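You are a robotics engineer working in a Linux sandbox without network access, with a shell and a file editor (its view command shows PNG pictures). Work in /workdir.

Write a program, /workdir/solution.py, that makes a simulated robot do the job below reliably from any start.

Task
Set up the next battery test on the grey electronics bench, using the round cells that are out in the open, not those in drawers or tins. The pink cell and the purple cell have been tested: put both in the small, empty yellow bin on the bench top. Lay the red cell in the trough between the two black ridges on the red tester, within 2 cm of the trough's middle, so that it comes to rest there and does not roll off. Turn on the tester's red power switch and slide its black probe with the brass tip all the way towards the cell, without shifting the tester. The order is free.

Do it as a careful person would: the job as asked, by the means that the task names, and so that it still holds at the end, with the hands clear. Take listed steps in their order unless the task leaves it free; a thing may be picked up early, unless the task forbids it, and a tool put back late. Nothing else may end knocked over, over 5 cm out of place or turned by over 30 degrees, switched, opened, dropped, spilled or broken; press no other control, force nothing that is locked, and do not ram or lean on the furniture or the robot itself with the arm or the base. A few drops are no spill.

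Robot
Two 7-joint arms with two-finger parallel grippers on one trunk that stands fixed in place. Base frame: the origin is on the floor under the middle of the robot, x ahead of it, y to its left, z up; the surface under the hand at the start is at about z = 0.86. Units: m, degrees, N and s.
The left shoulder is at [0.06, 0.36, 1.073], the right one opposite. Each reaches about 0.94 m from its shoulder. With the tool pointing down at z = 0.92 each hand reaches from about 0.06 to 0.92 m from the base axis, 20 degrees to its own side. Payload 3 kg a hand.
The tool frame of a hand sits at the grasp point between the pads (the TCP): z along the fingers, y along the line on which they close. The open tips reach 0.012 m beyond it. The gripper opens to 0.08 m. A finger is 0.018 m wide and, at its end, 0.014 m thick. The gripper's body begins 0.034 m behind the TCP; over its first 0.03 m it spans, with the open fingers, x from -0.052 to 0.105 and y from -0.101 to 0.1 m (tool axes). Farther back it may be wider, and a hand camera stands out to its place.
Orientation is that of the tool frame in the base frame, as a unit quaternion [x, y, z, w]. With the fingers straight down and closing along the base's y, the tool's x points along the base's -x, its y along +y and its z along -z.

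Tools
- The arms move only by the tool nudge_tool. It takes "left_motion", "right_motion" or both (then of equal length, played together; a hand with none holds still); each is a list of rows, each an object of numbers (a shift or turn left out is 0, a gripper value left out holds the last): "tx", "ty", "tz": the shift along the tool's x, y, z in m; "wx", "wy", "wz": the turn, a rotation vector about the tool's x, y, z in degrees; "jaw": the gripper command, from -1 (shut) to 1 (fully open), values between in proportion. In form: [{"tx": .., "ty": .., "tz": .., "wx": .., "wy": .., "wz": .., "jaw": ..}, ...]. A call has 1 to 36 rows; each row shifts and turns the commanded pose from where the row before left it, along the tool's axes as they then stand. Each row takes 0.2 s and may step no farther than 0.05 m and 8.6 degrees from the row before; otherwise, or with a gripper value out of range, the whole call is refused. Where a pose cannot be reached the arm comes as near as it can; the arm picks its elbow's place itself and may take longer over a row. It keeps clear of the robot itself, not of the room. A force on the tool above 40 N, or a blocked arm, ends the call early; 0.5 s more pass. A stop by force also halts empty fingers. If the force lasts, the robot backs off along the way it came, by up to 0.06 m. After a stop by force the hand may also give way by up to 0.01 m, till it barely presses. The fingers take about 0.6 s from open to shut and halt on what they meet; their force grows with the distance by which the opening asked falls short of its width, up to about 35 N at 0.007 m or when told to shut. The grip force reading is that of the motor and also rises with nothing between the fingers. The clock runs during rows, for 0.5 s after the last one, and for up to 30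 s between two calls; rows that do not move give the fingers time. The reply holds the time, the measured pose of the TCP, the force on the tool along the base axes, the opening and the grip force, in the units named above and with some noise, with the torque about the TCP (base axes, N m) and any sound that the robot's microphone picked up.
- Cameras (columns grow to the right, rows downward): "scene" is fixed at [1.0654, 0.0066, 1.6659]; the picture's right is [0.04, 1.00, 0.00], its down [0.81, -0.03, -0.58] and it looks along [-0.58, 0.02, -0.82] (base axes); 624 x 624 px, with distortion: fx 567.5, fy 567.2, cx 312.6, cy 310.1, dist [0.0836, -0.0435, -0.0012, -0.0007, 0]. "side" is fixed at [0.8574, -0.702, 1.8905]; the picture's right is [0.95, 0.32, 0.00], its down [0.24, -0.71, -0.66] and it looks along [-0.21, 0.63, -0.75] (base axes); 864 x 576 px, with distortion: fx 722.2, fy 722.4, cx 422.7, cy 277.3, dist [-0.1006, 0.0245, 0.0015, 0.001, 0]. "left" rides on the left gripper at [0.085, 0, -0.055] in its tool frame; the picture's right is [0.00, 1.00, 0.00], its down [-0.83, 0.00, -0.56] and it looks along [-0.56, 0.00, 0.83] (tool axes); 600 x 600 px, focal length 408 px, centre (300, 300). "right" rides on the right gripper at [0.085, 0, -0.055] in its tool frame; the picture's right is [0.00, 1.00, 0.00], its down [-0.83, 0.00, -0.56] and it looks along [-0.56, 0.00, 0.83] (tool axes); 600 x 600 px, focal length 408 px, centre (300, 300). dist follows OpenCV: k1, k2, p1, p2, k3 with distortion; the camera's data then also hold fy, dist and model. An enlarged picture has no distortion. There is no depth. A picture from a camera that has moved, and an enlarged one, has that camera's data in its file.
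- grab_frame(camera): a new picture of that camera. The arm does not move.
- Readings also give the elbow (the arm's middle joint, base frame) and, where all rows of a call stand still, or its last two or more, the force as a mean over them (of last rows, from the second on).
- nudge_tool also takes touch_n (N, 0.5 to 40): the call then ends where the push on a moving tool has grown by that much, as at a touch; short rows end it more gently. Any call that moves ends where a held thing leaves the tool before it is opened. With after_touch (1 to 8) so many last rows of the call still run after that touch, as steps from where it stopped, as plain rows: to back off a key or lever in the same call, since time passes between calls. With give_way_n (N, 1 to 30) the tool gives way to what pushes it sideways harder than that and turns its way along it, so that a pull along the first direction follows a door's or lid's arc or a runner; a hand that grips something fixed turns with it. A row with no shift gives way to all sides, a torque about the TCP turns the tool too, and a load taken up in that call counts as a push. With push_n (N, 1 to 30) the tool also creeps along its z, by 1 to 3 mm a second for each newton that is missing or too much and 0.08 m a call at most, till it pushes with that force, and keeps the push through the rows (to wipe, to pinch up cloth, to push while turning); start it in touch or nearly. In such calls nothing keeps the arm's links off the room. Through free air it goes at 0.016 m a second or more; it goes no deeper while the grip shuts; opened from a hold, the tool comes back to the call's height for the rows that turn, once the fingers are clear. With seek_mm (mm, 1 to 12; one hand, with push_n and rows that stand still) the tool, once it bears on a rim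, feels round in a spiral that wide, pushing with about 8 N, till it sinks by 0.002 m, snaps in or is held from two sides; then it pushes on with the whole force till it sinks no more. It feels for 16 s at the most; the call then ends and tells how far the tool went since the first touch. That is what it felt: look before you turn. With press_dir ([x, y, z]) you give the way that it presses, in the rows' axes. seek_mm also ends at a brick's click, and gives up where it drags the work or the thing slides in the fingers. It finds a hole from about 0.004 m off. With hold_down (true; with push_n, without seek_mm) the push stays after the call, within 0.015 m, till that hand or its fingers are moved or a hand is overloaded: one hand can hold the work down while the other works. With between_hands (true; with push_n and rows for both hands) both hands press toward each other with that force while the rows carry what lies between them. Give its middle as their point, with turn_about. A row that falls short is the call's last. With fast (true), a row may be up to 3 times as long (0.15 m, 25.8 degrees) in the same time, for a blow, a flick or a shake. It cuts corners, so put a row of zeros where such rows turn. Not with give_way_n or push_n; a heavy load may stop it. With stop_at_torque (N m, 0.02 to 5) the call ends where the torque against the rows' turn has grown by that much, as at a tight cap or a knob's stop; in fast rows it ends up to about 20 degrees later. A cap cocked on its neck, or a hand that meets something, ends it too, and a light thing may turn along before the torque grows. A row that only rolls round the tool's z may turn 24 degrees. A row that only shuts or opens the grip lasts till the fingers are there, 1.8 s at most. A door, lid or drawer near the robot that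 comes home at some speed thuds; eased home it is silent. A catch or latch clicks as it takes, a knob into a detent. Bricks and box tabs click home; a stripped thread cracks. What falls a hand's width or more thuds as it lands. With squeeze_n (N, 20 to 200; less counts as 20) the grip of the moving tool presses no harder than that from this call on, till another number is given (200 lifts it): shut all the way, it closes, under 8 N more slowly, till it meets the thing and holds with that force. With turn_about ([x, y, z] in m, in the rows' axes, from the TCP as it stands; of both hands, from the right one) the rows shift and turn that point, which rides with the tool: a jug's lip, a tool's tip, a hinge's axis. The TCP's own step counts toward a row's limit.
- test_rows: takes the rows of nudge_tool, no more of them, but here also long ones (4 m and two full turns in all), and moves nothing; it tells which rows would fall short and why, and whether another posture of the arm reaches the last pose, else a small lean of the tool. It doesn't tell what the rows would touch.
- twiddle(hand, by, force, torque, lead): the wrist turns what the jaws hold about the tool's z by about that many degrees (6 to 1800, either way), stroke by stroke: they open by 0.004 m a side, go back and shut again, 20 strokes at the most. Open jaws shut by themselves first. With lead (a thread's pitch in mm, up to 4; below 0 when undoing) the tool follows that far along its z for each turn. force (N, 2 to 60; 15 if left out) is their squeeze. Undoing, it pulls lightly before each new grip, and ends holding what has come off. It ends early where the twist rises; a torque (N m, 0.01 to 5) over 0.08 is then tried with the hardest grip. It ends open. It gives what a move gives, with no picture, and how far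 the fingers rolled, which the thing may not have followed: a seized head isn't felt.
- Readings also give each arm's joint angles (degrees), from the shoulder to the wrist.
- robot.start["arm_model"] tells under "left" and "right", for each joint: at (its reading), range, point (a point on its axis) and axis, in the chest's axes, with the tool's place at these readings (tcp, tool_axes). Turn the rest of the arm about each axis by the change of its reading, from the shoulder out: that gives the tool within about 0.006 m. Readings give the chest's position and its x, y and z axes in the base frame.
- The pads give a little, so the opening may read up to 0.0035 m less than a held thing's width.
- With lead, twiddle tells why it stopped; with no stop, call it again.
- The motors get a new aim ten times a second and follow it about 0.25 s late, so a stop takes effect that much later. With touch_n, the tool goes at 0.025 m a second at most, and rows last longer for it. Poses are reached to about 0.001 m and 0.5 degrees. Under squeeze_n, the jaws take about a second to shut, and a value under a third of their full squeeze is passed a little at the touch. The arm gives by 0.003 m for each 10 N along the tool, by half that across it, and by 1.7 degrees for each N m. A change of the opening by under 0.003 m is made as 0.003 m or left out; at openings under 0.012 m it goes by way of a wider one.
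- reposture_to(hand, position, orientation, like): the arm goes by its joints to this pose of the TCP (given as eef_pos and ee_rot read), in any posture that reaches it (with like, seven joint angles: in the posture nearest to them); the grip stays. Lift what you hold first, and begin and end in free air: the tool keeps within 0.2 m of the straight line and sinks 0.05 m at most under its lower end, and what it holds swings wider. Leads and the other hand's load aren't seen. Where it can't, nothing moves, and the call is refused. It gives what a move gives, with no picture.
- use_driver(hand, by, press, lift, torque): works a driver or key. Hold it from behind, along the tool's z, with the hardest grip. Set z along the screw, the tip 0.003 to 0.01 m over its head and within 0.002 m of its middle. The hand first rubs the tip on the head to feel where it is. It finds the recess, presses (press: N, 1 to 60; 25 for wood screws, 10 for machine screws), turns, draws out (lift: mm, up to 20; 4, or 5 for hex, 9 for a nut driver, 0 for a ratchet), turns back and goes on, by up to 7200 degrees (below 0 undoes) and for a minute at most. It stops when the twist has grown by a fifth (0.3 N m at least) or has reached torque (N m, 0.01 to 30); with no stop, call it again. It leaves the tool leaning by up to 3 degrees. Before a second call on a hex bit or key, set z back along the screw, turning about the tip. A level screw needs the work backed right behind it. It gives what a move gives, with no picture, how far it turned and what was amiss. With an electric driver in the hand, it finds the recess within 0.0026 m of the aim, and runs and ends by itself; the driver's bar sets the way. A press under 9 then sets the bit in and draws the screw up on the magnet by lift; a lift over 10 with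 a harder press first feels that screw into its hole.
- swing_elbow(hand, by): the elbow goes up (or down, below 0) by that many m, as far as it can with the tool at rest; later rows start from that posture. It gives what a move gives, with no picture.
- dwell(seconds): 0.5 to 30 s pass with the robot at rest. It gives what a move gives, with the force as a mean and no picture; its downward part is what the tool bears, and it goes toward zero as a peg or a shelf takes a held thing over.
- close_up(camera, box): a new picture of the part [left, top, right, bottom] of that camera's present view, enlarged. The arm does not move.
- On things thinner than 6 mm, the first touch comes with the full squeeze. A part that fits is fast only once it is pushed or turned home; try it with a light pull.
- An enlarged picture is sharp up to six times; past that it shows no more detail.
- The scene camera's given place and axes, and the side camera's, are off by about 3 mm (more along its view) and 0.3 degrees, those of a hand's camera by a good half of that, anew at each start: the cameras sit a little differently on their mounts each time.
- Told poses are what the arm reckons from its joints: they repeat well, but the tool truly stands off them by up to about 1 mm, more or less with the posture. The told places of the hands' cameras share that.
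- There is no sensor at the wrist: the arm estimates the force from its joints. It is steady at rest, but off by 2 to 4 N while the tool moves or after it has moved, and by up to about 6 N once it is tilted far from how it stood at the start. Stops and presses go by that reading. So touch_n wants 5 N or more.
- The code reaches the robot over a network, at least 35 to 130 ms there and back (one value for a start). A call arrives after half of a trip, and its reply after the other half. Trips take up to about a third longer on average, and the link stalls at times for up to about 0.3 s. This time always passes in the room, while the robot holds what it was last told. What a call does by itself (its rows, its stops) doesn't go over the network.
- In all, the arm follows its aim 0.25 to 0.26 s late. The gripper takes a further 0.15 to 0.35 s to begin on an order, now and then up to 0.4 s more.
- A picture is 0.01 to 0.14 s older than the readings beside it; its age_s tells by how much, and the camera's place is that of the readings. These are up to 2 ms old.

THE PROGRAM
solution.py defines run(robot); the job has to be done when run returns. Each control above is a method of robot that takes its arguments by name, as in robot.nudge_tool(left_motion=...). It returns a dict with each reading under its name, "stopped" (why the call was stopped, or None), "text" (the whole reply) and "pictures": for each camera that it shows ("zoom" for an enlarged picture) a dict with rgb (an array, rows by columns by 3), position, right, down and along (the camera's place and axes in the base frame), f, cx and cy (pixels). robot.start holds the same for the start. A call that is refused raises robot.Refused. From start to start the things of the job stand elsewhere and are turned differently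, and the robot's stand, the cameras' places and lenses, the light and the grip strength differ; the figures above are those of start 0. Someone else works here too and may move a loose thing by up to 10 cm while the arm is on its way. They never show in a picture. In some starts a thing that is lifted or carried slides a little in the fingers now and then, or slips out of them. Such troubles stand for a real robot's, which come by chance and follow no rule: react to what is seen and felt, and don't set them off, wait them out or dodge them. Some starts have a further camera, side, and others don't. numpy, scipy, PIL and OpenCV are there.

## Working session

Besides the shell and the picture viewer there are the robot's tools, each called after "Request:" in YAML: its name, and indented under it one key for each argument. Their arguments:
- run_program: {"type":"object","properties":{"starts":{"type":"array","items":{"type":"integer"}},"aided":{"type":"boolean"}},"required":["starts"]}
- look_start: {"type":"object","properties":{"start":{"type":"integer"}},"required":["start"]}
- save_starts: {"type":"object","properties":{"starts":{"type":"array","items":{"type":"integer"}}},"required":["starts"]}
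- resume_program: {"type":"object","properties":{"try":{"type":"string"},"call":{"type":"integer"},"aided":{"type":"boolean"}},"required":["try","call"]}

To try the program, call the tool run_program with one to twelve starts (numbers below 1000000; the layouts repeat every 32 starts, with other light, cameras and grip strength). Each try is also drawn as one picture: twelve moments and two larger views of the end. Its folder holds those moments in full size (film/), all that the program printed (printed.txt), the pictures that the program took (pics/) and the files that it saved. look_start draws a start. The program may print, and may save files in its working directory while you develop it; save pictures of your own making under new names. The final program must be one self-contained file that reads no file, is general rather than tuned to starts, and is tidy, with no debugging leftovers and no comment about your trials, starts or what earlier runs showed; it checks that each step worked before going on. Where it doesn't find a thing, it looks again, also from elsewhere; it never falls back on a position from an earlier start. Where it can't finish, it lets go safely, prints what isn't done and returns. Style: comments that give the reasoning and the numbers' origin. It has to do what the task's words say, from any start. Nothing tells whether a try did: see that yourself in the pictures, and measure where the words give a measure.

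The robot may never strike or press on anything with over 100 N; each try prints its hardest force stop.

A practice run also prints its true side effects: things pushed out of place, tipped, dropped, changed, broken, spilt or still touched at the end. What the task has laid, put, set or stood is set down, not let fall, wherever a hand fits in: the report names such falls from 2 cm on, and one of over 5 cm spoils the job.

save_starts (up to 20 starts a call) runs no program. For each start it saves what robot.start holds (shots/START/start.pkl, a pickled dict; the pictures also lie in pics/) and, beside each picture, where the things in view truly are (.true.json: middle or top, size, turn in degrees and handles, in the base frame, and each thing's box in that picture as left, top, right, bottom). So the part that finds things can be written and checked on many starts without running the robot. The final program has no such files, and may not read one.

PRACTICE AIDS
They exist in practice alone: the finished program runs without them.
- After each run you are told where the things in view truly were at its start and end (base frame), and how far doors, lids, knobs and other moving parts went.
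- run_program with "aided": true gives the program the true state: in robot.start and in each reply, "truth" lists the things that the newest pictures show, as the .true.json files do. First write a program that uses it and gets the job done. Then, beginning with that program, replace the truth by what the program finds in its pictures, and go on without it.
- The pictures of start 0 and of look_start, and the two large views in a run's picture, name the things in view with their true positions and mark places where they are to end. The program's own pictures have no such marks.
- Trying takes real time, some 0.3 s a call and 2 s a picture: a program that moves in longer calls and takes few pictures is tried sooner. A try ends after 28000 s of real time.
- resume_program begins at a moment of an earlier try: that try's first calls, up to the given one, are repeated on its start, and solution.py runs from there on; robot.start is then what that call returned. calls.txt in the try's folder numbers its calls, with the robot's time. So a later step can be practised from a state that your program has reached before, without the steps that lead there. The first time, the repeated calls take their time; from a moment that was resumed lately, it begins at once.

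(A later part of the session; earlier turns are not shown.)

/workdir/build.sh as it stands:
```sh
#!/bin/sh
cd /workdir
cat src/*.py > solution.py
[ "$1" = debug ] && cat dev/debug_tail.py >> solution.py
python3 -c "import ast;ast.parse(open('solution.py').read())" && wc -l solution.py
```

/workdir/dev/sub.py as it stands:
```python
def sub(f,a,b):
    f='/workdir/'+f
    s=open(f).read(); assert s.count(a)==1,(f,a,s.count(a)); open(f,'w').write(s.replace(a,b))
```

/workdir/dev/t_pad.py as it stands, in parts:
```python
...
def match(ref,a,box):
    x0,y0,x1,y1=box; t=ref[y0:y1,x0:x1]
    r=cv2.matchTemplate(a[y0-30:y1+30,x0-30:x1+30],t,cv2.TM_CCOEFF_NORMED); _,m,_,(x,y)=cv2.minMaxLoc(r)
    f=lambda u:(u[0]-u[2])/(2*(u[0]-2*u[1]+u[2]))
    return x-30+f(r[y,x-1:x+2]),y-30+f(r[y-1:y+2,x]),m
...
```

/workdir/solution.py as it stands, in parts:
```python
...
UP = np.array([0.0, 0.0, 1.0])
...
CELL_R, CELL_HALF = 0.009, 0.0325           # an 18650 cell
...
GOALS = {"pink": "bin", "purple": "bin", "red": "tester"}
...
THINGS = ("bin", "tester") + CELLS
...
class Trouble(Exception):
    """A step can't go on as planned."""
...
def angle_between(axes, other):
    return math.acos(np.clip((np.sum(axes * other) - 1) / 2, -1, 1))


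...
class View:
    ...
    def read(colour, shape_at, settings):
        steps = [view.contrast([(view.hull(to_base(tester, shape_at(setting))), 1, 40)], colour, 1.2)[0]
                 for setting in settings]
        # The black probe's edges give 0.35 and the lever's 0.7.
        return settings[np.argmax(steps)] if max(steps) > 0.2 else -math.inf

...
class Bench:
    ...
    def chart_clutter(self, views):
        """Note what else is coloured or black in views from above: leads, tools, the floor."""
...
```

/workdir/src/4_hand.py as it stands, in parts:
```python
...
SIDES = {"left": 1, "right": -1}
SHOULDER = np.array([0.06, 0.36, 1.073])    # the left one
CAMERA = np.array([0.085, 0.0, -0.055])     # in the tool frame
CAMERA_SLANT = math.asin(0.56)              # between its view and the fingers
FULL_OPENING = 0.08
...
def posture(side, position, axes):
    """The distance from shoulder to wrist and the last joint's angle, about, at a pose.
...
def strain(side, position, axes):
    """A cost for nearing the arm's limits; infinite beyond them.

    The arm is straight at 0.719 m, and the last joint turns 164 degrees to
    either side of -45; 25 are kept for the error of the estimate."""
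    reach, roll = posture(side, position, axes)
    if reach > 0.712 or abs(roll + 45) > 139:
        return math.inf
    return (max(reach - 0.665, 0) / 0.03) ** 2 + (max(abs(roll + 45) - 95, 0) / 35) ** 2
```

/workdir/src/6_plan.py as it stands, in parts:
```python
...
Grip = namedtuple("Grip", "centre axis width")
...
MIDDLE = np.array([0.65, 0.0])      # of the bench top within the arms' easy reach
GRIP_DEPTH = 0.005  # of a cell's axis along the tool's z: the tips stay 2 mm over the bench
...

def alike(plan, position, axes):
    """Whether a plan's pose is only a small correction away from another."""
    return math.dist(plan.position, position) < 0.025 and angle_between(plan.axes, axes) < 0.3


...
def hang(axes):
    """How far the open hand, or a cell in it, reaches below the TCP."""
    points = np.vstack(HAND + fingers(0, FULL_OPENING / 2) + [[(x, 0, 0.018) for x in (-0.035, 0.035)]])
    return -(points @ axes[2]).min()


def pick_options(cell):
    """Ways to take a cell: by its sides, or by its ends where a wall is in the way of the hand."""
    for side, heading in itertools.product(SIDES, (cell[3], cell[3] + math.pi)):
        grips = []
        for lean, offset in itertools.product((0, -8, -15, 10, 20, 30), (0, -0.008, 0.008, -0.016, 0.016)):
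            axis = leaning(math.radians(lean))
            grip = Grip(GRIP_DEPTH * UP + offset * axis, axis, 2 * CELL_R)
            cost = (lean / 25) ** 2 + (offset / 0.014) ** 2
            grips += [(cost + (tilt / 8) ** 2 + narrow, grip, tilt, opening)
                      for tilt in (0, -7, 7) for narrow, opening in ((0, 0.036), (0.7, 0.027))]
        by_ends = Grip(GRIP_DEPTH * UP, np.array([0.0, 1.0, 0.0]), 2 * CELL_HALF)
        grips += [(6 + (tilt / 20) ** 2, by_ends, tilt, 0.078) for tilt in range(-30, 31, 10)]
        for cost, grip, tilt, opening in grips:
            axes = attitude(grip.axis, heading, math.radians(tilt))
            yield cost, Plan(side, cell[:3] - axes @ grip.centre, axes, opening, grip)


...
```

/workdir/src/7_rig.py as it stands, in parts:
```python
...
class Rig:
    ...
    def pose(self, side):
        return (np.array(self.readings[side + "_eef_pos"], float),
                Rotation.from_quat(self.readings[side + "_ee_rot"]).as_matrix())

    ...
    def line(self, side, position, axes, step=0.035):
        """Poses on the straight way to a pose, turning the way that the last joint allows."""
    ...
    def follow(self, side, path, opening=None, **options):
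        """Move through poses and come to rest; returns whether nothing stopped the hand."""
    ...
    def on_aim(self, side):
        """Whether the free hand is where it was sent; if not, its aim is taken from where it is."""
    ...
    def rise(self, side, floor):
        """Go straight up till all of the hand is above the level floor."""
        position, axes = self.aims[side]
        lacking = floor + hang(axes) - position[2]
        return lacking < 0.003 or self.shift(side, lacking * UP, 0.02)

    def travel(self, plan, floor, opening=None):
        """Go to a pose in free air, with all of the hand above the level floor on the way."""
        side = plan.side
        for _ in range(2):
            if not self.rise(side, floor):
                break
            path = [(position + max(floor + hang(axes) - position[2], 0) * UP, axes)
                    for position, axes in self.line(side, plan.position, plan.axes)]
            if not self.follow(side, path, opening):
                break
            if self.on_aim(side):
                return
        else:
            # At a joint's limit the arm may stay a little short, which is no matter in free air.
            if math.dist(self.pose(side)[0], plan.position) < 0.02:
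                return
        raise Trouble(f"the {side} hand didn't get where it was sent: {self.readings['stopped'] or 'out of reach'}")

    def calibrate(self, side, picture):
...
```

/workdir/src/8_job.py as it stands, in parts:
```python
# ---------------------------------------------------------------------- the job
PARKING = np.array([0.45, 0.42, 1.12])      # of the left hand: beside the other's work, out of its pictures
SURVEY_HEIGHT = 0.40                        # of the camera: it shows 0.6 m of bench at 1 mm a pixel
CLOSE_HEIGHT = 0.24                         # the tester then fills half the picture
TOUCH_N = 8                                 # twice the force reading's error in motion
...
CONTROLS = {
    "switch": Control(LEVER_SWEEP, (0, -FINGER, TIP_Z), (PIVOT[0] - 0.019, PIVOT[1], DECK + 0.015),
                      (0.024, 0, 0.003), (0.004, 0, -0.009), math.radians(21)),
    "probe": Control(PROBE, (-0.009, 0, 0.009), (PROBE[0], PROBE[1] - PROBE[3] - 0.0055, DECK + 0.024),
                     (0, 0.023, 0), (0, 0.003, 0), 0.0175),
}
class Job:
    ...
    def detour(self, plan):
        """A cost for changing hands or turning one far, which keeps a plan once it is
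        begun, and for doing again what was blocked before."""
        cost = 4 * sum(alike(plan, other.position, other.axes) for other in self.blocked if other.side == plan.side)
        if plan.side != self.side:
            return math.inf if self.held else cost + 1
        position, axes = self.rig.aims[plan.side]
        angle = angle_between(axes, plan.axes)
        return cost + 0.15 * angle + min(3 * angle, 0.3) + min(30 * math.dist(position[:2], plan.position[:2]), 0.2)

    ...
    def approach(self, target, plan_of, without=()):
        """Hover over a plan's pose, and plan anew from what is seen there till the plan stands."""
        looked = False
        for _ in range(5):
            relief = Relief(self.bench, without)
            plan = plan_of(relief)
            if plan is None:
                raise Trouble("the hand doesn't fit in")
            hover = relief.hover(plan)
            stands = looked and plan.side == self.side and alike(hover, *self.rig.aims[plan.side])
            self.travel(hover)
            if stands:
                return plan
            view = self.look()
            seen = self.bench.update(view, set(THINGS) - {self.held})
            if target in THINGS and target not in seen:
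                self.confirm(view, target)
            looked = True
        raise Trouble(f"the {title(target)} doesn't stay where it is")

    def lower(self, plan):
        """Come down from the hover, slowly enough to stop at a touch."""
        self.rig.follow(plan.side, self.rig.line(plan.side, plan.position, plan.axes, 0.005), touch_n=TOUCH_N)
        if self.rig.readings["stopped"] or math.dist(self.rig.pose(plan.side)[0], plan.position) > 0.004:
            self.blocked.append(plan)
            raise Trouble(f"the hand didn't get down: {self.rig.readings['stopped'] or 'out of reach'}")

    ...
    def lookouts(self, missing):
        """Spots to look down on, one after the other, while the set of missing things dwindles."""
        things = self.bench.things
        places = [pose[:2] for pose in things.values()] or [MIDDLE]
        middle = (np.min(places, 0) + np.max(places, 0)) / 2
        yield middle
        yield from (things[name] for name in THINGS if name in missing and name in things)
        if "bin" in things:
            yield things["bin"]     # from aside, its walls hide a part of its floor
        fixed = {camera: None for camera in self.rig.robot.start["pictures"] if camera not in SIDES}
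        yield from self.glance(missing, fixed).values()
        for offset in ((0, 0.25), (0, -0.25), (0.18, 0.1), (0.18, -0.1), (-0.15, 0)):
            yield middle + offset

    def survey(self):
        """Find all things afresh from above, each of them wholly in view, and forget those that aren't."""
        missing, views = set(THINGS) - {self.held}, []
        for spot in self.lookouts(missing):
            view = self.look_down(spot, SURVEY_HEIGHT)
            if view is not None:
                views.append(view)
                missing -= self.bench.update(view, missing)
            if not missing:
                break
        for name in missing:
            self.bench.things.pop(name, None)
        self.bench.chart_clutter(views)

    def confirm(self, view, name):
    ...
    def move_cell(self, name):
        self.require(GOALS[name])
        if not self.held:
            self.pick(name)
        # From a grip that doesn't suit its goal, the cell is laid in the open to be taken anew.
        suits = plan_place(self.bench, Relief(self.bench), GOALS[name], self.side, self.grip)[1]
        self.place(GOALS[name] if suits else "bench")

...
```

View /tmp/a.png

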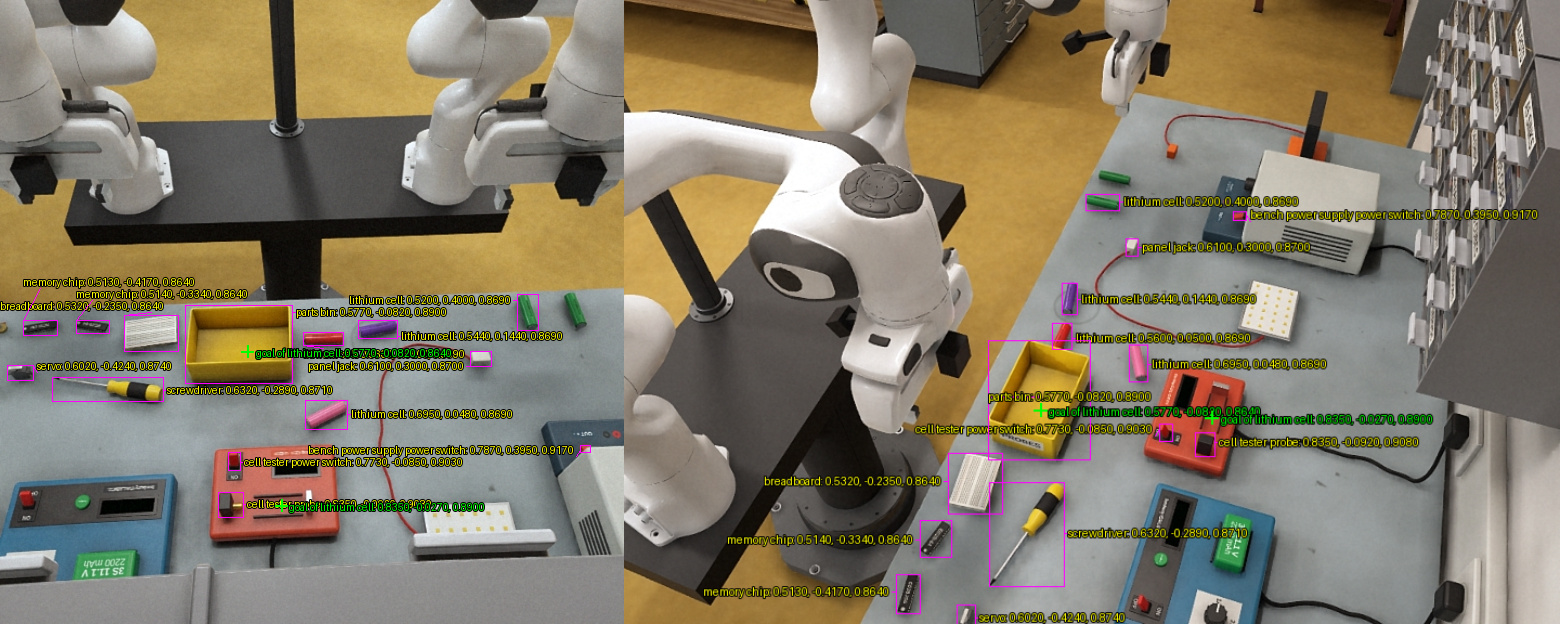

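```bash
cd /workdir && python3 - <<'EOF'
exec(open('dev/sub.py').read())
sub('src/8_job.py','''PARKING = np.array([0.45, 0.42, 1.12])      # of the left hand: beside the other's work, out of its pictures
''','')
sub('src/4_hand.py','''SHOULDER = np.array([0.06, 0.36, 1.073])    # the left one
''','''SHOULDER = np.array([0.06, 0.36, 1.073])    # the left one
PARKING = np.array([0.40, 0.52, 1.12])      # of the left hand: beside the other's work, out of its pictures
''')
sub('src/4_hand.py','''    either side of -45; 25 are kept for the error of the estimate."""
    reach, roll = posture(side, position, axes)
    if reach > 0.712 or abs(roll + 45) > 139:
''','''    either side of -45; 25 are kept for the error of the estimate. The robot
    keeps its hands, each 0.2 m wide, some 0.25 m apart."""
    reach, roll = posture(side, position, axes)
    if reach > 0.712 or abs(roll + 45) > 139 or math.dist(position[:2], PARKING[:2] * (1, -SIDES[side])) < 0.28:
''')
sub('src/7_rig.py','''        """Go to a pose in free air, with all of the hand above the level floor on the way."""
        side = plan.side
        for _ in range(2):
            if not self.rise(side, floor):
                break
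            path = [(position + max(floor + hang(axes) - position[2], 0) * UP, axes)
                    for position, axes in self.line(side, plan.position, plan.axes)]
            if not self.follow(side, path, opening):
                break
            if self.on_aim(side):
                return
        else:
            # At a joint's limit the arm may stay a little short, which is no matter in free air.
            if math.dist(self.pose(side)[0], plan.position) < 0.02:
                return
        raise Trouble(f"the {side} hand didn't get where it was sent: {self.readings['stopped'] or 'out of reach'}")
''','''        """Go to a pose in free air, with all of the hand above the level floor on the way.

        At a limit of its reach the arm stays short, which matters only when it is to come down."""
        def way():
            return [(position + max(floor + hang(axes) - position[2], 0) * UP, axes)
                    for position, axes in self.line(plan.side, plan.position, plan.axes)]

        for _ in range(2):
            if not (self.rise(plan.side, floor) and self.follow(plan.side, way(), opening)):
                raise Trouble(f"the {plan.side} hand was stopped on its way: {self.readings['stopped']}")
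            if self.on_aim(plan.side):
                break
''')
sub('src/8_job.py','''        looked = False
        for _ in range(5):''','''        last = None
        for _ in range(5):''')
sub('src/8_job.py','''            stands = looked and plan.side == self.side and alike(hover, *self.rig.aims[plan.side])
            self.travel(hover)
            if stands:
                return plan
''','''            self.travel(hover)
            if last and alike(hover, last):
                return plan
''')
sub('src/8_job.py','''            looked = True
''','''            last = hover
''')
sub('src/6_plan.py','''def alike(plan, position, axes):
    """Whether a plan's pose is only a small correction away from another."""
    return math.dist(plan.position, position) < 0.025 and angle_between(plan.axes, axes) < 0.3
''','''def alike(plan, other):
    """Whether a plan is only a small correction away from another."""
    return (plan.side == other.side and math.dist(plan.position, other.position) < 0.025
            and angle_between(plan.axes, other.axes) < 0.3)
''')
sub('src/8_job.py','''sum(alike(plan, other.position, other.axes) for other in self.blocked if other.side == plan.side)''','''sum(alike(plan, other) for other in self.blocked)''')
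sub('src/8_job.py','''        self.rig.follow(plan.side, self.rig.line(plan.side, plan.position, plan.axes, 0.005), touch_n=TOUCH_N)
        if self.rig.readings["stopped"] or math.dist(self.rig.pose(plan.side)[0], plan.position) > 0.004:
''','''        if math.dist(self.rig.pose(plan.side)[0][:2], plan.position[:2]) < 0.01:
            self.rig.follow(plan.side, self.rig.line(plan.side, plan.position, plan.axes, 0.005), touch_n=TOUCH_N)
        # A touch on the last millimetres is that of the bench, or of a cell with its bed.
        if math.dist(self.rig.pose(plan.side)[0], plan.position) > 0.004:
''')
sub('src/8_job.py','''        places = [pose[:2] for pose in things.values()] or [MIDDLE]
''','''        places = [things[name][:2] for name in missing if name in things] or [MIDDLE]
''')
sub('src/8_job.py','''        """Find all things afresh from above, each of them wholly in view, and forget those that aren't."""
        missing, views = set(THINGS) - {self.held}, []
''','''        """Find things afresh from above, each of them wholly in view, and forget those that aren't.

        A cell in the hand blocks half of the view: then only its goal is looked for."""
        missing, views = {GOALS[self.held]} if self.held else set(THINGS), []
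''')
sub('src/8_job.py','''        self.bench.chart_clutter(views)
''','''        if not self.held:
            self.bench.chart_clutter(views)
''')
sub('src/6_plan.py','''        by_ends = Grip(GRIP_DEPTH * UP, np.array([0.0, 1.0, 0.0]), 2 * CELL_HALF)
        grips += [(6 + (tilt / 20) ** 2, by_ends, tilt, 0.078) for tilt in range(-30, 31, 10)]
''','''        # With the cell's axis 5 mm off their middle, the pads still cover its button.
        for tilt, offset in itertools.product(range(-30, 31, 10), (0, -0.005, 0.005)):
            grip = Grip(np.array([offset, 0, GRIP_DEPTH]), np.array([0.0, 1.0, 0.0]), 2 * CELL_HALF)
            grips.append((6 + (tilt / 20) ** 2 + abs(offset) / 0.002, grip, tilt, 0.078))
''')
EOF
(python3 dev/t_awk.py 0 & python3 dev/t_awk.py 1; wait)
./build.sh debug && sed 's/@MODE@/off/' dev/fault_tail.py >> solution.py
cat > dev/brief.sh <<'EOF'
#!/bin/sh
for r in "$@"; do for d in /workdir/runs/$r*; do echo "== ${d##*/}"; grep -E "FAULT|^[a-zA-Z]|CONTROLS|KEPT" $d/printed.txt | cut -c1-110; done; done
EOF
chmod +x dev/brief.sh
```

```text
{'bin wall': '14/16', 'bin wall gap5': '16/16', 'bin skew': '3/16', 'tester wall': '7/16', 'tester skew': '1/16', 'on deck': '7/16', 'in bin': '0/16', 'near tester': '16/16'} time 0.33665285259485245 0.7668046951293945
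{'bin wall': '14/16', 'bin wall gap5': '15/16', 'bin skew': '0/16', 'tester wall': '9/16', 'tester skew': '1/16', 'on deck': '9/16', 'in bin': '0/16', 'near tester': '12/14'} time 0.34411735572512187 0.8894014358520508
1381 solution.py
```

Request:
run_program:
  starts: [7,17]
  aided: true

```text
start 7: the program ran to its end; ended at 214 s after 104 calls; force stops 0; side effects: none; picture: runs/014_start7/film.png
truly, at the start (base frame, m): lithium cell middle [0.717, 0.071, 0.869], turned 150.0 degrees; bin top [0.621, -0.097, 0.864], turned 70.0 degrees; lithium cell middle [0.571, 0.162, 0.869], turned -20.0 degrees; lithium cell middle [0.56, 0.05, 0.869], turned -90.0 degrees; tester trough top [0.835, -0.027, 0.89], turned -90.0 degrees; cell tester power switch middle [0.773, -0.085, 0.903], turned to -0.0 degrees (shut 0.0, open 50.0); cell tester probe middle [0.835, -0.092, 0.908], slid to 0.0 (shut 0.0, open 0.02); panel jack middle [0.61, 0.3, 0.87], turned -90.0 degrees; panel lead middle [0.693, 0.166, 0.863]; lithium cell middle [0.52, 0.4, 0.869], turned 180.0 degrees; screwdriver middle [0.632, -0.289, 0.871], turned -103.0 degrees; pack charger power switch middle [0.815, -0.345, 0.914], turned to -0.0 degrees (shut 0.0, open 50.0); pack charger start button middle [0.82, -0.278, 0.904], slid to -0.0 (shut 0.0, open 0.003); breadboard middle [0.532, -0.235, 0.864], turned -83.0 degrees; parts bin middle [0.621, -0.097, 0.89], turned 70.0 degrees; servo middle [0.602, -0.424, 0.874], turned -86.0 degrees
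truly, at the end (base frame, m): lithium cell middle [0.596, -0.085, 0.873], turned 70.0 degrees; bin top [0.621, -0.097, 0.864], turned 71.0 degrees; lithium cell middle [0.648, -0.108, 0.873], turned -110.0 degrees; lithium cell middle [0.833, -0.021, 0.899], turned -90.0 degrees; tester trough top [0.835, -0.027, 0.89], turned -90.0 degrees; cell tester power switch middle [0.783, -0.085, 0.903], turned to 50.0 degrees (shut 0.0, open 50.0); cell tester probe middle [0.835, -0.073, 0.908], slid to 0.019 (shut 0.0, open 0.02); capacitor middle [0.511, -0.54, 0.875], turned -80.0 degrees; potentiometer middle [0.513, -0.479, 0.871], turned -78.0 degrees; lithium cell middle [0.52, 0.48, 0.869], turned 180.0 degrees; memory chip middle [0.513, -0.417, 0.864], turned -80.0 degrees; lithium cell middle [0.52, 0.4, 0.869], turned 180.0 degrees; block battery middle [0.52, -0.65, 0.868], turned 180.0 degrees; control knob middle [0.611, -0.482, 0.868], turned -77.0 degrees; servo middle [0.602, -0.424, 0.874], turned -86.0 degrees; fan jack middle [0.61, 0.6, 0.87], turned -90.0 degrees
truly, parts that move: cell tester power switch turns from 0 (shut) to 50 (open) degrees: -0 at the start, -0 to 50 on the way, 50 at the end; cell tester probe slides from 0 (shut) to 20 (open) mm: 0 at the start, 0 to 19.1 on the way, 19 at the end; pack charger power switch turns from 0 (shut) to 50 (open) degrees: -0 at the start, -0 to -0 on the way, -0 at the end; pack charger start button slides from 0 (shut) to 3 (open) mm: -0 at the start, -0 to -0 on the way, -0 at the end; bench power supply power switch turns from 0 (shut) to 50 (open) degrees: -0 at the start, -0 to -0 on the way, -0 at the end; pack charger current dial turns from 0 (shut) to 180 (open) degrees: 0 at the start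, 0 to 0 on the way, 0 at the end
                                                                                                                                                                                                                                                                                                                                                                                                                                                                                                                                                                                                                                                                                                                                                                                                                                                                                                                                                                                                                                                                                                                                                                                                                                                                                                                                                                                                                                                                                                                                                                                                                                                                                                                                                                                                                                                                                                                                                                                                                                                                                                                                                                                                                                                                                                                                                                                                                                                              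                                                                                                                   calls 104 real 330

start 17: the program ran to its end; ended at 203 s after 99 calls; force stops 0; side effects: none; picture: runs/014_start17/film.png
truly, at the start (base frame, m): lithium cell middle [0.695, 0.048, 0.869], turned 116.0 degrees; bin top [0.643, -0.066, 0.864], turned -104.0 degrees; lithium cell middle [0.559, 0.124, 0.869], turned 36.0 degrees; lithium cell middle [0.576, 0.051, 0.869], turned -90.0 degrees; tester trough top [0.835, -0.027, 0.89], turned -90.0 degrees; cell tester power switch middle [0.773, -0.085, 0.903], turned to -0.0 degrees (shut 0.0, open 50.0); cell tester probe middle [0.835, -0.092, 0.908], slid to 0.0 (shut 0.0, open 0.02); breadboard middle [0.532, -0.235, 0.864], turned -83.0 degrees; screwdriver middle [0.632, -0.289, 0.871], turned -103.0 degrees; memory chip middle [0.514, -0.334, 0.864], turned -102.0 degrees; parts bin middle [0.643, -0.066, 0.89], turned -104.0 degrees; panel jack middle [0.61, 0.3, 0.87], turned -90.0 degrees; panel lead middle [0.693, 0.166, 0.863]; memory chip middle [0.513, -0.417, 0.864], turned -80.0 degrees; lithium cell middle [0.52, 0.4, 0.869], turned 180.0 degrees; servo middle [0.602, -0.424, 0.874], turned -86.0 degrees
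truly, at the end (base frame, m): lithium cell middle [0.616, -0.058, 0.873], turned 76.0 degrees; bin top [0.643, -0.066, 0.864], turned -104.0 degrees; lithium cell middle [0.67, -0.071, 0.873], turned 73.0 degrees; lithium cell middle [0.834, -0.021, 0.899], turned -93.0 degrees; tester trough top [0.835, -0.027, 0.89], turned -90.0 degrees; cell tester power switch middle [0.783, -0.085, 0.903], turned to 50.0 degrees (shut 0.0, open 50.0); cell tester probe middle [0.835, -0.073, 0.908], slid to 0.0183 (shut 0.0, open 0.02); capacitor middle [0.511, -0.54, 0.875], turned -80.0 degrees; potentiometer middle [0.513, -0.479, 0.871], turned -78.0 degrees; memory chip middle [0.513, -0.417, 0.864], turned -80.0 degrees; lithium cell middle [0.52, 0.4, 0.869], turned 180.0 degrees; block battery middle [0.52, -0.65, 0.868], turned 180.0 degrees; control knob middle [0.611, -0.482, 0.868], turned -77.0 degrees; servo middle [0.602, -0.424, 0.874], turned -86.0 degrees; memory chip middle [0.514, -0.334, 0.864], turned -102.0 degrees; panel jack middle [0.61, 0.3, 0.87], turned -90.0 degrees
truly, parts that move: cell tester power switch turns from 0 (shut) to 50 (open) degrees: -0 at the start, -0 to 50 on the way, 50 at the end; cell tester probe slides from 0 (shut) to 20 (open) mm: 0 at the start, 0 to 18.5 on the way, 18.3 at the end; pack charger start button slides from 0 (shut) to 3 (open) mm: -0 at the start, -0 to -0 on the way, -0 at the end; pack charger power switch turns from 0 (shut) to 50 (open) degrees: -0 at the start, -0 to -0 on the way, -0 at the end; pack charger current dial turns from 0 (shut) to 180 (open) degrees: 0 at the start, 0 to 0 on the way, 0 at the end
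                                                                                                                                                                                                                                                                                                                                                                                                                                                                                                                                                                                                                                                                                                                                                                                                                                                                                                                                                                                                                                                                                                                                                                                                                                                                                                                                                                                                                                                                                                                                                                                                                                                                                                                                                                                                                                                                                                                                                                                                                                                                                                                                                                                                                                                                                                                                                                                                                                                                                                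                                                                                  calls 99 real 318
```

```bash
cd /workdir && dev/brief.sh 014
```

```text
== 014_start17
  FAULT pink believed 65 mm off (pink)
  FAULT bin believed 88 mm off (binpink)
move cell pink: the bin isn't where it was
  FAULT purple believed 56 mm off (purple)
  FAULT bin believed 40 mm off (binpurple)
move cell purple: the bin isn't where it was
  FAULT red believed 70 mm off (red)
  FAULT tester believed 64 mm off (testerred)
move cell red: the tester isn't where it was
  FAULT tester believed 26 mm off (controls)
     CONTROLS -23 deg 0.25 mm
     CONTROLS 24 deg 18.50 mm
The test is set up.
== 014_start7
  FAULT pink believed 37 mm off (pink)
  FAULT bin believed 54 mm off (binpink)
move cell pink: the bin isn't where it was
  FAULT purple believed 28 mm off (purple)
  FAULT bin believed 64 mm off (binpurple)
move cell purple: the bin isn't where it was
  FAULT red believed 30 mm off (red)
  FAULT tester believed 24 mm off (testerred)
move cell red: the tester isn't where it was
  FAULT tester believed 70 mm off (controls)
work controls: the tester isn't where it was
     CONTROLS -24 deg -0.25 mm
     CONTROLS 24 deg 19.00 mm
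The test is set up.
```

```bash
cd /workdir && cat > dev/skew.py <<'EOF'
import sys,re,glob
for run in sorted(sum((glob.glob(f'/workdir/runs/{a}*') for a in sys.argv[1:]),[])):
    L=open(run+'/printed.txt').read().split('\n'); out=[]; red=None; t=None
    for l in L:
        m=re.match(r'\s+(tester|red) \[\s*(\S+)\s+(\S+)\s+(\S+)\s*\] (\S+)',l)
        if m and m[1]=='red': red=(float(m[2]),float(m[3]),float(m[5]))
        if m and m[1]=='tester': t=(float(m[2]),float(m[3]),float(m[5]))
        m=re.match(r'\s+CONTROLS (\S+) deg (\S+) mm',l)
        if m: out.append(f"{(red[2]-t[2])%180-90:+.0f}d x{(red[0]-t[0]-0.025)*1000:+.1f} p{m[2]}")
    print(run.split('/')[-1][4:],' > '.join(out),end=' | ')
EOF
python3 dev/skew.py 009 010 011 012 014
```

```text
start10 +0d x+2.3 p0.00 > +0d x+2.4 p18.75 | start11 -1d x+0.7 p0.50 > +0d x+0.5 p19.00 | start2 +3d x+0.5 p0.00 > +3d x+0.5 p18.25 | start4 -1d x+0.5 p0.50 > +0d x+0.2 p19.25 | start6 +0d x+2.6 p0.25 > +0d x+2.7 p19.00 | start7 -1d x-1.2 p0.00 > +0d x-1.8 p19.00 | start8 +0d x-1.6 p-0.25 > +0d x-1.2 p18.75 | start9 +1d x-2.5 p0.00 > +0d x-2.4 p19.00 > +0d x-2.4 p19.00 > +0d x-2.9 p19.00 > +0d x-2.9 p19.00 | start1000 +0d x+1.7 p-0.25 > +0d x+2.2 p19.25 | start13 +0d x-2.9 p0.00 > +0d x-2.7 p18.75 > +0d x-2.7 p18.75 > +0d x-2.7 p19.00 | start14 +0d x+2.2 p0.50 > +0d x-2.8 p19.25 | start15 -4d x+0.1 p0.25 > -4d x+0.1 p18.00 > -4d x+0.1 p18.00 > -4d x+0.1 p18.00 > -4d x+0.0 p17.50 > -3d x-0.3 p18.00 > -4d x-0.4 p18.00 > -2d x-0.4 p18.00 > -3d x-0.5 p18.00 > -2d x-0.6 p18.00 | start16 +0d x+1.3 p0.25 > +0d x+1.7 p19.00 | start19 +0d x+2.6 p0.25 > +0d x+2.4 p19.00 | start41 -3d x+0.1 p-0.25 > -2d x+0.2 p18.50 | start9 +0d x+0.2 p-0.25 > +0d x+0.2 p19.00 > +0d x+0.0 p19.00 > +0d x+0.1 p19.00 | start1 +0d x+1.9 p0.50 > +0d x+2.0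 p19.25 | start13 +1d x+0.5 p0.00 > +1d x+0.9 p19.00 | start18 +0d x+2.5 p0.25 > +0d x+2.5 p19.00 | start9 +0d x+2.6 p-0.25 > +0d x+2.5 p19.00 | start106 +0d x+2.5 p0.25 > +0d x+2.2 p19.25 | start139 +0d x-2.7 p0.75 > +0d x-2.7 p19.25 | start270 -1d x-0.2 p0.50 > +0d x-0.3 p19.25 | start35 +0d x+1.9 p0.25 > +0d x+2.5 p18.75 | start38 +0d x+2.3 p0.00 > +4d x+0.2 p18.50 | start5007 -1d x+2.6 p-0.50 > +0d x+2.5 p19.00 | start70 +0d x+2.3 p-0.25 > +0d x+2.4 p19.00 | start77777 +0d x-2.6 p0.25 > +0d x-2.5 p19.00 | start17 -5d x-0.2 p0.25 > -3d x-0.5 p18.50 | start7 +0d x-2.5 p-0.25 > +0d x-2.4 p19.00 | 
```

```bash
cd /workdir && ./build.sh debug && sed 's/@MODE@/drop/' dev/fault_tail.py >> solution.py
```

```text
1381 solution.py
```

Request:
run_program:
  starts: [0,3,5,12]
  aided: true

```text
start 0: the program ran to its end; ended at 255 s after 116 calls; force stops 0; side effects: none; picture: runs/015_start0/film.png
truly, at the start (base frame, m): lithium cell middle [0.695, 0.048, 0.869], turned 116.0 degrees; bin top [0.577, -0.082, 0.864], turned 0.0 degrees; lithium cell middle [0.544, 0.144, 0.869], turned 101.0 degrees; lithium cell middle [0.56, 0.05, 0.869], turned -90.0 degrees; tester trough top [0.835, -0.027, 0.89], turned -90.0 degrees; cell tester power switch middle [0.773, -0.085, 0.903], turned to -0.0 degrees (shut 0.0, open 50.0); cell tester probe middle [0.835, -0.092, 0.908], slid to 0.0 (shut 0.0, open 0.02); breadboard middle [0.532, -0.235, 0.864], turned -83.0 degrees; memory chip middle [0.514, -0.334, 0.864], turned -102.0 degrees; screwdriver middle [0.632, -0.289, 0.871], turned -103.0 degrees; panel jack middle [0.61, 0.3, 0.87], turned -90.0 degrees; memory chip middle [0.513, -0.417, 0.864], turned -80.0 degrees; servo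 middle [0.602, -0.424, 0.874], turned -86.0 degrees; parts bin middle [0.577, -0.082, 0.89], turned 0.0 degrees; lithium cell middle [0.52, 0.4, 0.869], turned 180.0 degrees; bench power supply power switch middle [0.787, 0.395, 0.917], turned to -0.0 degrees (shut 0.0, open 50.0)
truly, at the end (base frame, m): lithium cell middle [0.545, -0.082, 0.873], turned 90.0 degrees; bin top [0.576, -0.083, 0.864], turned 0.0 degrees; lithium cell middle [0.58, -0.061, 0.873], turned 90.0 degrees; lithium cell middle [0.838, -0.021, 0.899], turned -90.0 degrees; tester trough top [0.835, -0.027, 0.89], turned -90.0 degrees; cell tester power switch middle [0.783, -0.085, 0.903], turned to 50.0 degrees (shut 0.0, open 50.0); cell tester probe middle [0.835, -0.073, 0.908], slid to 0.019 (shut 0.0, open 0.02); capacitor middle [0.511, -0.54, 0.875], turned -80.0 degrees; lithium cell middle [0.52, 0.48, 0.869], turned 180.0 degrees; potentiometer middle [0.513, -0.479, 0.871], turned -78.0 degrees; memory chip middle [0.513, -0.417, 0.864], turned -80.0 degrees; lithium cell middle [0.52, 0.4, 0.869], turned 180.0 degrees; block battery middle [0.52, -0.65, 0.868], turned 180.0 degrees; control knob middle [0.611, -0.482, 0.868], turned -77.0 degrees; servo middle [0.602, -0.424, 0.874], turned -86.0 degrees; fan jack middle [0.61, 0.6, 0.87], turned -90.0 degrees
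truly, parts that move: cell tester power switch turns from 0 (shut) to 50 (open) degrees: -0 at the start, -0 to 50 on the way, 50 at the end; cell tester probe slides from 0 (shut) to 20 (open) mm: 0 at the start, 0 to 19.1 on the way, 19 at the end; bench power supply power switch turns from 0 (shut) to 50 (open) degrees: -0 at the start, -0 to -0 on the way, -0 at the end; pack charger start button slides from 0 (shut) to 3 (open) mm: -0 at the start, -0 to -0 on the way, -0 at the end; bench power supply voltage dial turns from 0 (shut) to 240 (open) degrees: 0 at the start, 0 to 0 on the way, 0 at the end; pack charger power switch turns from 0 (shut) to 50 (open) degrees: -0 at the start, -0 to -0 on the way, -0 at the end; pack charger current dial turns from 0 (shut) to 180 (open) degrees: 0 at the start, 0 to 0 on the way, 0 at the end
                                                                                                                                                                                                                                                                                                                                                                                                                                                                                                                                                                                                                                                                                                                                                                                                                                                                                                                                                                                                                                                                                                                                                                                                                                                                                                                                                                                                                                                                                                                                                                                                      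                                                                                                                                                                                                                                                                                                                                                                                                                                                                                                                                                                                                                                                                                                                                                                                                                                                                                                                                                                           calls 116 real 343

start 3: the program ran to its end; ended at 612 s after 312 calls; force stops 0; side effects: led panel was pushed out of place; panel jack lead was pushed out of place; picture: runs/015_start3/film.png
truly, at the start (base frame, m): lithium cell middle [0.697, 0.101, 0.869], turned 152.0 degrees; bin top [0.54, -0.1, 0.864], turned -180.0 degrees; lithium cell middle [0.557, 0.123, 0.869], turned -13.0 degrees; lithium cell middle [0.556, 0.039, 0.869], turned -90.0 degrees; tester trough top [0.835, -0.027, 0.89], turned -90.0 degrees; cell tester power switch middle [0.773, -0.085, 0.903], turned to -0.0 degrees (shut 0.0, open 50.0); cell tester probe middle [0.835, -0.091, 0.908], slid to 0.0 (shut 0.0, open 0.02); memory chip middle [0.514, -0.333, 0.864], turned -102.0 degrees; breadboard middle [0.532, -0.235, 0.864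], turned -83.0 degrees; screwdriver middle [0.632, -0.289, 0.871], turned -103.0 degrees; servo middle [0.603, -0.424, 0.874], turned -86.0 degrees; memory chip middle [0.514, -0.417, 0.864], turned -80.0 degrees; parts bin middle [0.54, -0.1, 0.89], turned -180.0 degrees; potentiometer middle [0.513, -0.479, 0.871], turned -78.0 degrees; control knob middle [0.611, -0.482, 0.868], turned -77.0 degrees; pack charger power switch middle [0.815, -0.345, 0.914], turned to -0.0 degrees (shut 0.0, open 50.0)
truly, at the end (base frame, m): lithium cell middle [0.537, -0.082, 0.873], turned -177.0 degrees; bin top [0.54, -0.105, 0.864], turned 179.0 degrees; lithium cell middle [0.546, -0.016, 0.869], turned -1.0 degrees; lithium cell middle [0.655, 0.12, 0.869], turned -91.0 degrees; tester trough top [0.835, -0.027, 0.89], turned -90.0 degrees; cell tester power switch middle [0.773, -0.085, 0.903], turned to -0.0 degrees (shut 0.0, open 50.0); cell tester probe middle [0.835, -0.091, 0.908], slid to 0.0 (shut 0.0, open 0.02); capacitor middle [0.512, -0.54, 0.875], turned -80.0 degrees; potentiometer middle [0.513, -0.479, 0.871], turned -78.0 degrees; lithium cell middle [0.52, 0.48, 0.869], turned -180.0 degrees; memory chip middle [0.514, -0.417, 0.864], turned -80.0 degrees; lithium cell middle [0.52, 0.4, 0.869], turned -180.0 degrees; block battery middle [0.52, -0.65, 0.868], turned -180.0 degrees; control knob middle [0.611, -0.482, 0.868], turned -77.0 degrees; servo middle [0.603, -0.424, 0.874], turned -86.0 degrees; memory chip middle [0.514, -0.333, 0.864], turned -102.0 degrees
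truly, parts that move: cell tester power switch turns from 0 (shut) to 50 (open) degrees: -0 at the start, -0 to -0 on the way, -0 at the end; cell tester probe slides from 0 (shut) to 20 (open) mm: 0 at the start, 0 to 0 on the way, 0 at the end; pack charger power switch turns from 0 (shut) to 50 (open) degrees: -0 at the start, -0 to -0 on the way, -0 at the end; pack charger start button slides from 0 (shut) to 3 (open) mm: -0 at the start, -0 to -0 on the way, -0 at the end; bench power supply voltage dial turns from 0 (shut) to 240 (open) degrees: 0 at the start, 0 to 0 on the way, 0 at the end; bench power supply power switch turns from 0 (shut) to 50 (open) degrees: -0 at the start, -0 to -0 on the way, -0 at the end; pack charger current dial turns from 0 (shut) to 180 (open) degrees: 0 at the start, 0 to 0 on the way, 0 at the end
                                                                                                                                                                                                                                                                                                                                                                                                                                                                                                                                                                                                                                                                                                                                                                                                                                                                                                                                                                                                                                                                                                                                                                                                                                                                                                                                                                                                                                                                                                                                                                                                          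                                                                                                                                                                                                                                                                                                                                                                                                                                                                                                                                                                                                                                                                                                                                                                                                                                                                                                                                                                       calls 312 real 774

start 5: the program ran to its end; ended at 284 s after 134 calls; force stops 0; side effects: none; picture: runs/015_start5/film.png
truly, at the start (base frame, m): lithium cell middle [0.676, 0.105, 0.869], turned 31.0 degrees; bin top [0.623, -0.053, 0.864], turned 86.0 degrees; lithium cell middle [0.56, 0.15, 0.869], turned 180.0 degrees; lithium cell middle [0.56, 0.05, 0.869], turned -90.0 degrees; tester trough top [0.835, -0.027, 0.89], turned -90.0 degrees; cell tester power switch middle [0.773, -0.085, 0.903], turned to -0.0 degrees (shut 0.0, open 50.0); cell tester probe middle [0.835, -0.092, 0.908], slid to 0.0 (shut 0.0, open 0.02); breadboard middle [0.532, -0.235, 0.864], turned -83.0 degrees; screwdriver middle [0.632, -0.289, 0.871], turned -103.0 degrees; parts bin middle [0.623, -0.053, 0.89], turned 86.0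 degrees; memory chip middle [0.514, -0.334, 0.864], turned -102.0 degrees; panel jack middle [0.61, 0.3, 0.87], turned -90.0 degrees; panel lead middle [0.693, 0.166, 0.863]; memory chip middle [0.513, -0.417, 0.864], turned -80.0 degrees; servo middle [0.602, -0.424, 0.874], turned -86.0 degrees; lithium cell middle [0.52, 0.4, 0.869], turned 180.0 degrees
truly, at the end (base frame, m): lithium cell middle [0.598, -0.054, 0.873], turned 84.0 degrees; bin top [0.623, -0.055, 0.864], turned 85.0 degrees; lithium cell middle [0.647, -0.058, 0.873], turned -96.0 degrees; lithium cell middle [0.835, -0.021, 0.899], turned -90.0 degrees; tester trough top [0.835, -0.027, 0.89], turned -90.0 degrees; cell tester power switch middle [0.783, -0.085, 0.903], turned to 50.0 degrees (shut 0.0, open 50.0); cell tester probe middle [0.835, -0.073, 0.908], slid to 0.019 (shut 0.0, open 0.02); capacitor middle [0.511, -0.54, 0.875], turned -80.0 degrees; potentiometer middle [0.513, -0.479, 0.871], turned -78.0 degrees; lithium cell middle [0.52, 0.48, 0.869], turned 180.0 degrees; memory chip middle [0.513, -0.417, 0.864], turned -80.0 degrees; lithium cell middle [0.52, 0.4, 0.869], turned 180.0 degrees; block battery middle [0.52, -0.65, 0.868], turned 180.0 degrees; control knob middle [0.611, -0.482, 0.868], turned -77.0 degrees; servo middle [0.602, -0.424, 0.874], turned -86.0 degrees; fan jack middle [0.61, 0.6, 0.87], turned -90.0 degrees
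truly, parts that move: cell tester power switch turns from 0 (shut) to 50 (open) degrees: -0 at the start, -0 to 50 on the way, 50 at the end; cell tester probe slides from 0 (shut) to 20 (open) mm: 0 at the start, 0 to 19.1 on the way, 19 at the end; pack charger start button slides from 0 (shut) to 3 (open) mm: -0 at the start, -0 to -0 on the way, -0 at the end; bench power supply power switch turns from 0 (shut) to 50 (open) degrees: -0 at the start, -0 to -0 on the way, -0 at the end; pack charger power switch turns from 0 (shut) to 50 (open) degrees: -0 at the start, -0 to -0 on the way, -0 at the end; pack charger current dial turns from 0 (shut) to 180 (open) degrees: 0 at the start, 0 to 0 on the way, 0 at the end
                                                                                                                                                                                                                                                                                                                                                                                                                                                                                                                                                                                                                                                                                                                                                                                                                                                                                                                                                                                                                                                                                                                                                                                                                                                                                                                                                                                                                                                                                                                                                                                                                                                                                                                                  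                                                                                                                                                                                                                                                                                                                                                                                                                                                                                                                                                                                                                                                                                                                                                                                                                                               calls 134 real 370

start 12: the program ran to its end; ended at 256 s after 128 calls; force stops 0; side effects: none; picture: runs/015_start12/film.png
truly, at the start (base frame, m): lithium cell middle [0.67, 0.104, 0.871], turned -74.0 degrees; bin top [0.636, -0.097, 0.864], turned 92.0 degrees; lithium cell middle [0.557, 0.107, 0.869], turned -168.0 degrees; lithium cell middle [0.556, 0.037, 0.869], turned -90.0 degrees; tester trough top [0.835, -0.027, 0.89], turned -90.0 degrees; cell tester power switch middle [0.773, -0.085, 0.903], turned to -0.0 degrees (shut 0.0, open 50.0); cell tester probe middle [0.835, -0.091, 0.908], slid to 0.0 (shut 0.0, open 0.02); panel jack middle [0.61, 0.3, 0.87], turned -90.0 degrees; memory chip middle [0.514, -0.333, 0.864], turned -102.0 degrees; breadboard middle [0.532, -0.235, 0.864], turned -83.0 degrees; screwdriver middle [0.632, -0.289, 0.871], turned -103.0 degrees; servo middle [0.603, -0.424, 0.874],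 turned -86.0 degrees; lithium cell middle [0.52, 0.4, 0.869], turned -180.0 degrees; panel lead middle [0.693, 0.166, 0.863]; memory chip middle [0.514, -0.417, 0.864], turned -80.0 degrees; potentiometer middle [0.513, -0.479, 0.871], turned -78.0 degrees
truly, at the end (base frame, m): lithium cell middle [0.611, -0.099, 0.873], turned -89.0 degrees; bin top [0.636, -0.097, 0.864], turned 92.0 degrees; lithium cell middle [0.663, -0.096, 0.873], turned 92.0 degrees; lithium cell middle [0.832, -0.02, 0.899], turned -90.0 degrees; tester trough top [0.835, -0.027, 0.89], turned -90.0 degrees; cell tester power switch middle [0.783, -0.085, 0.903], turned to 50.0 degrees (shut 0.0, open 50.0); cell tester probe middle [0.835, -0.072, 0.908], slid to 0.019 (shut 0.0, open 0.02); capacitor middle [0.512, -0.54, 0.875], turned -80.0 degrees; potentiometer middle [0.513, -0.479, 0.871], turned -78.0 degrees; lithium cell middle [0.52, 0.48, 0.869], turned -180.0 degrees; memory chip middle [0.514, -0.417, 0.864], turned -80.0 degrees; lithium cell middle [0.52, 0.4, 0.869], turned -180.0 degrees; block battery middle [0.52, -0.65, 0.868], turned -180.0 degrees; control knob middle [0.611, -0.482, 0.868], turned -77.0 degrees; servo middle [0.603, -0.424, 0.874], turned -86.0 degrees; memory chip middle [0.514, -0.333, 0.864], turned -102.0 degrees
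truly, parts that move: cell tester power switch turns from 0 (shut) to 50 (open) degrees: -0 at the start, -0 to 50 on the way, 50 at the end; cell tester probe slides from 0 (shut) to 20 (open) mm: 0 at the start, 0 to 19.1 on the way, 19 at the end; pack charger start button slides from 0 (shut) to 3 (open) mm: -0 at the start, -0 to -0 on the way, -0 at the end; bench power supply power switch turns from 0 (shut) to 50 (open) degrees: -0 at the start, -0 to -0 on the way, -0 at the end; bench power supply voltage dial turns from 0 (shut) to 240 (open) degrees: 0 at the start, 0 to 0 on the way, 0 at the end; pack charger power switch turns from 0 (shut) to 50 (open) degrees: -0 at the start, -0 to -0 on the way, -0 at the end; pack charger current dial turns from 0 (shut) to 180 (open) degrees: 0 at the start, 0 to 0 on the way, 0 at the end
                                                                                                                                                                                                                                                                                                                                                                                                                                                                                                                                                                                                                                                                                                                                                                                                                                                                                                                                                                                                                                                                                                                                                                                                                                                                                                                                                                                                                                                                                                                                                                                                      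                                                                                                                                                                                                                                                                                                                                                                                                                                                                                                                                                                                                                                                                                                                                                                                                                                                                                                                                                                           calls 128 real 348
```

```bash
cd /workdir && dev/brief.sh 015
```

```text
== 015_start0
  FAULT pink let fall at row 3 of 9 
move cell pink: the left hand was stopped on its way: the thing has left the tool
  FAULT purple let fall at row 0 of 5 rising
move cell purple: the left hand was stopped on its way: the thing has left the tool
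  FAULT red let fall at row 0 of 6 rising
move cell red: the right hand was stopped on its way: the thing has left the tool
move cell purple: the bin isn't where it was
     CONTROLS -24 deg 0.00 mm
     CONTROLS 26 deg 19.00 mm
The test is set up.
== 015_start12
  FAULT pink let fall at row 1 of 8 
move cell pink: the left hand was stopped on its way: the thing has left the tool
  FAULT purple let fall at row 0 of 11 
move cell purple: the left hand was stopped on its way: the thing has left the tool
  FAULT red let fall at row 7 of 13 
move cell red: the left hand was stopped on its way: the thing has left the tool
     CONTROLS -23 deg 0.00 mm
     CONTROLS 23 deg 19.25 mm
The test is set up.
== 015_start3
  FAULT pink let fall at row 3 of 8 
move cell pink: the left hand was stopped on its way: the thing has left the tool
  FAULT purple let fall at row 2 of 7 
move cell purple: the right hand was stopped on its way: the thing has left the tool
  FAULT red let fall at row 4 of 10 
move cell red: the right hand was stopped on its way: the thing has left the tool
move cell purple: the purple cell wasn't found
move cell purple: the purple cell wasn't found
move cell red: the hand didn't get down: stopped in row 16 (right hand): the force on the tool changed by as m
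move cell purple: the purple cell wasn't found
move cell red: the hand didn't get down: stopped in row 18 (left hand): the force on the tool changed by as mu
move cell purple: the purple cell wasn't found
move cell red: the hand didn't get down: stopped in row 17 (left hand): the force on the tool changed by as mu
Not done: purple cell, red cell, switch, probe
== 015_start5
  FAULT pink let fall at row 0 of 5 rising
move cell pink: the left hand was stopped on its way: the thing has left the tool
  FAULT purple let fall at row 3 of 12 
move cell purple: the left hand was stopped on its way: the thing has left the tool
  FAULT red let fall at row 1 of 10 
move cell red: the right hand was stopped on its way: the thing has left the tool
     CONTROLS -23 deg 0.50 mm
     CONTROLS 25 deg 19.25 mm
The test is set up.
```

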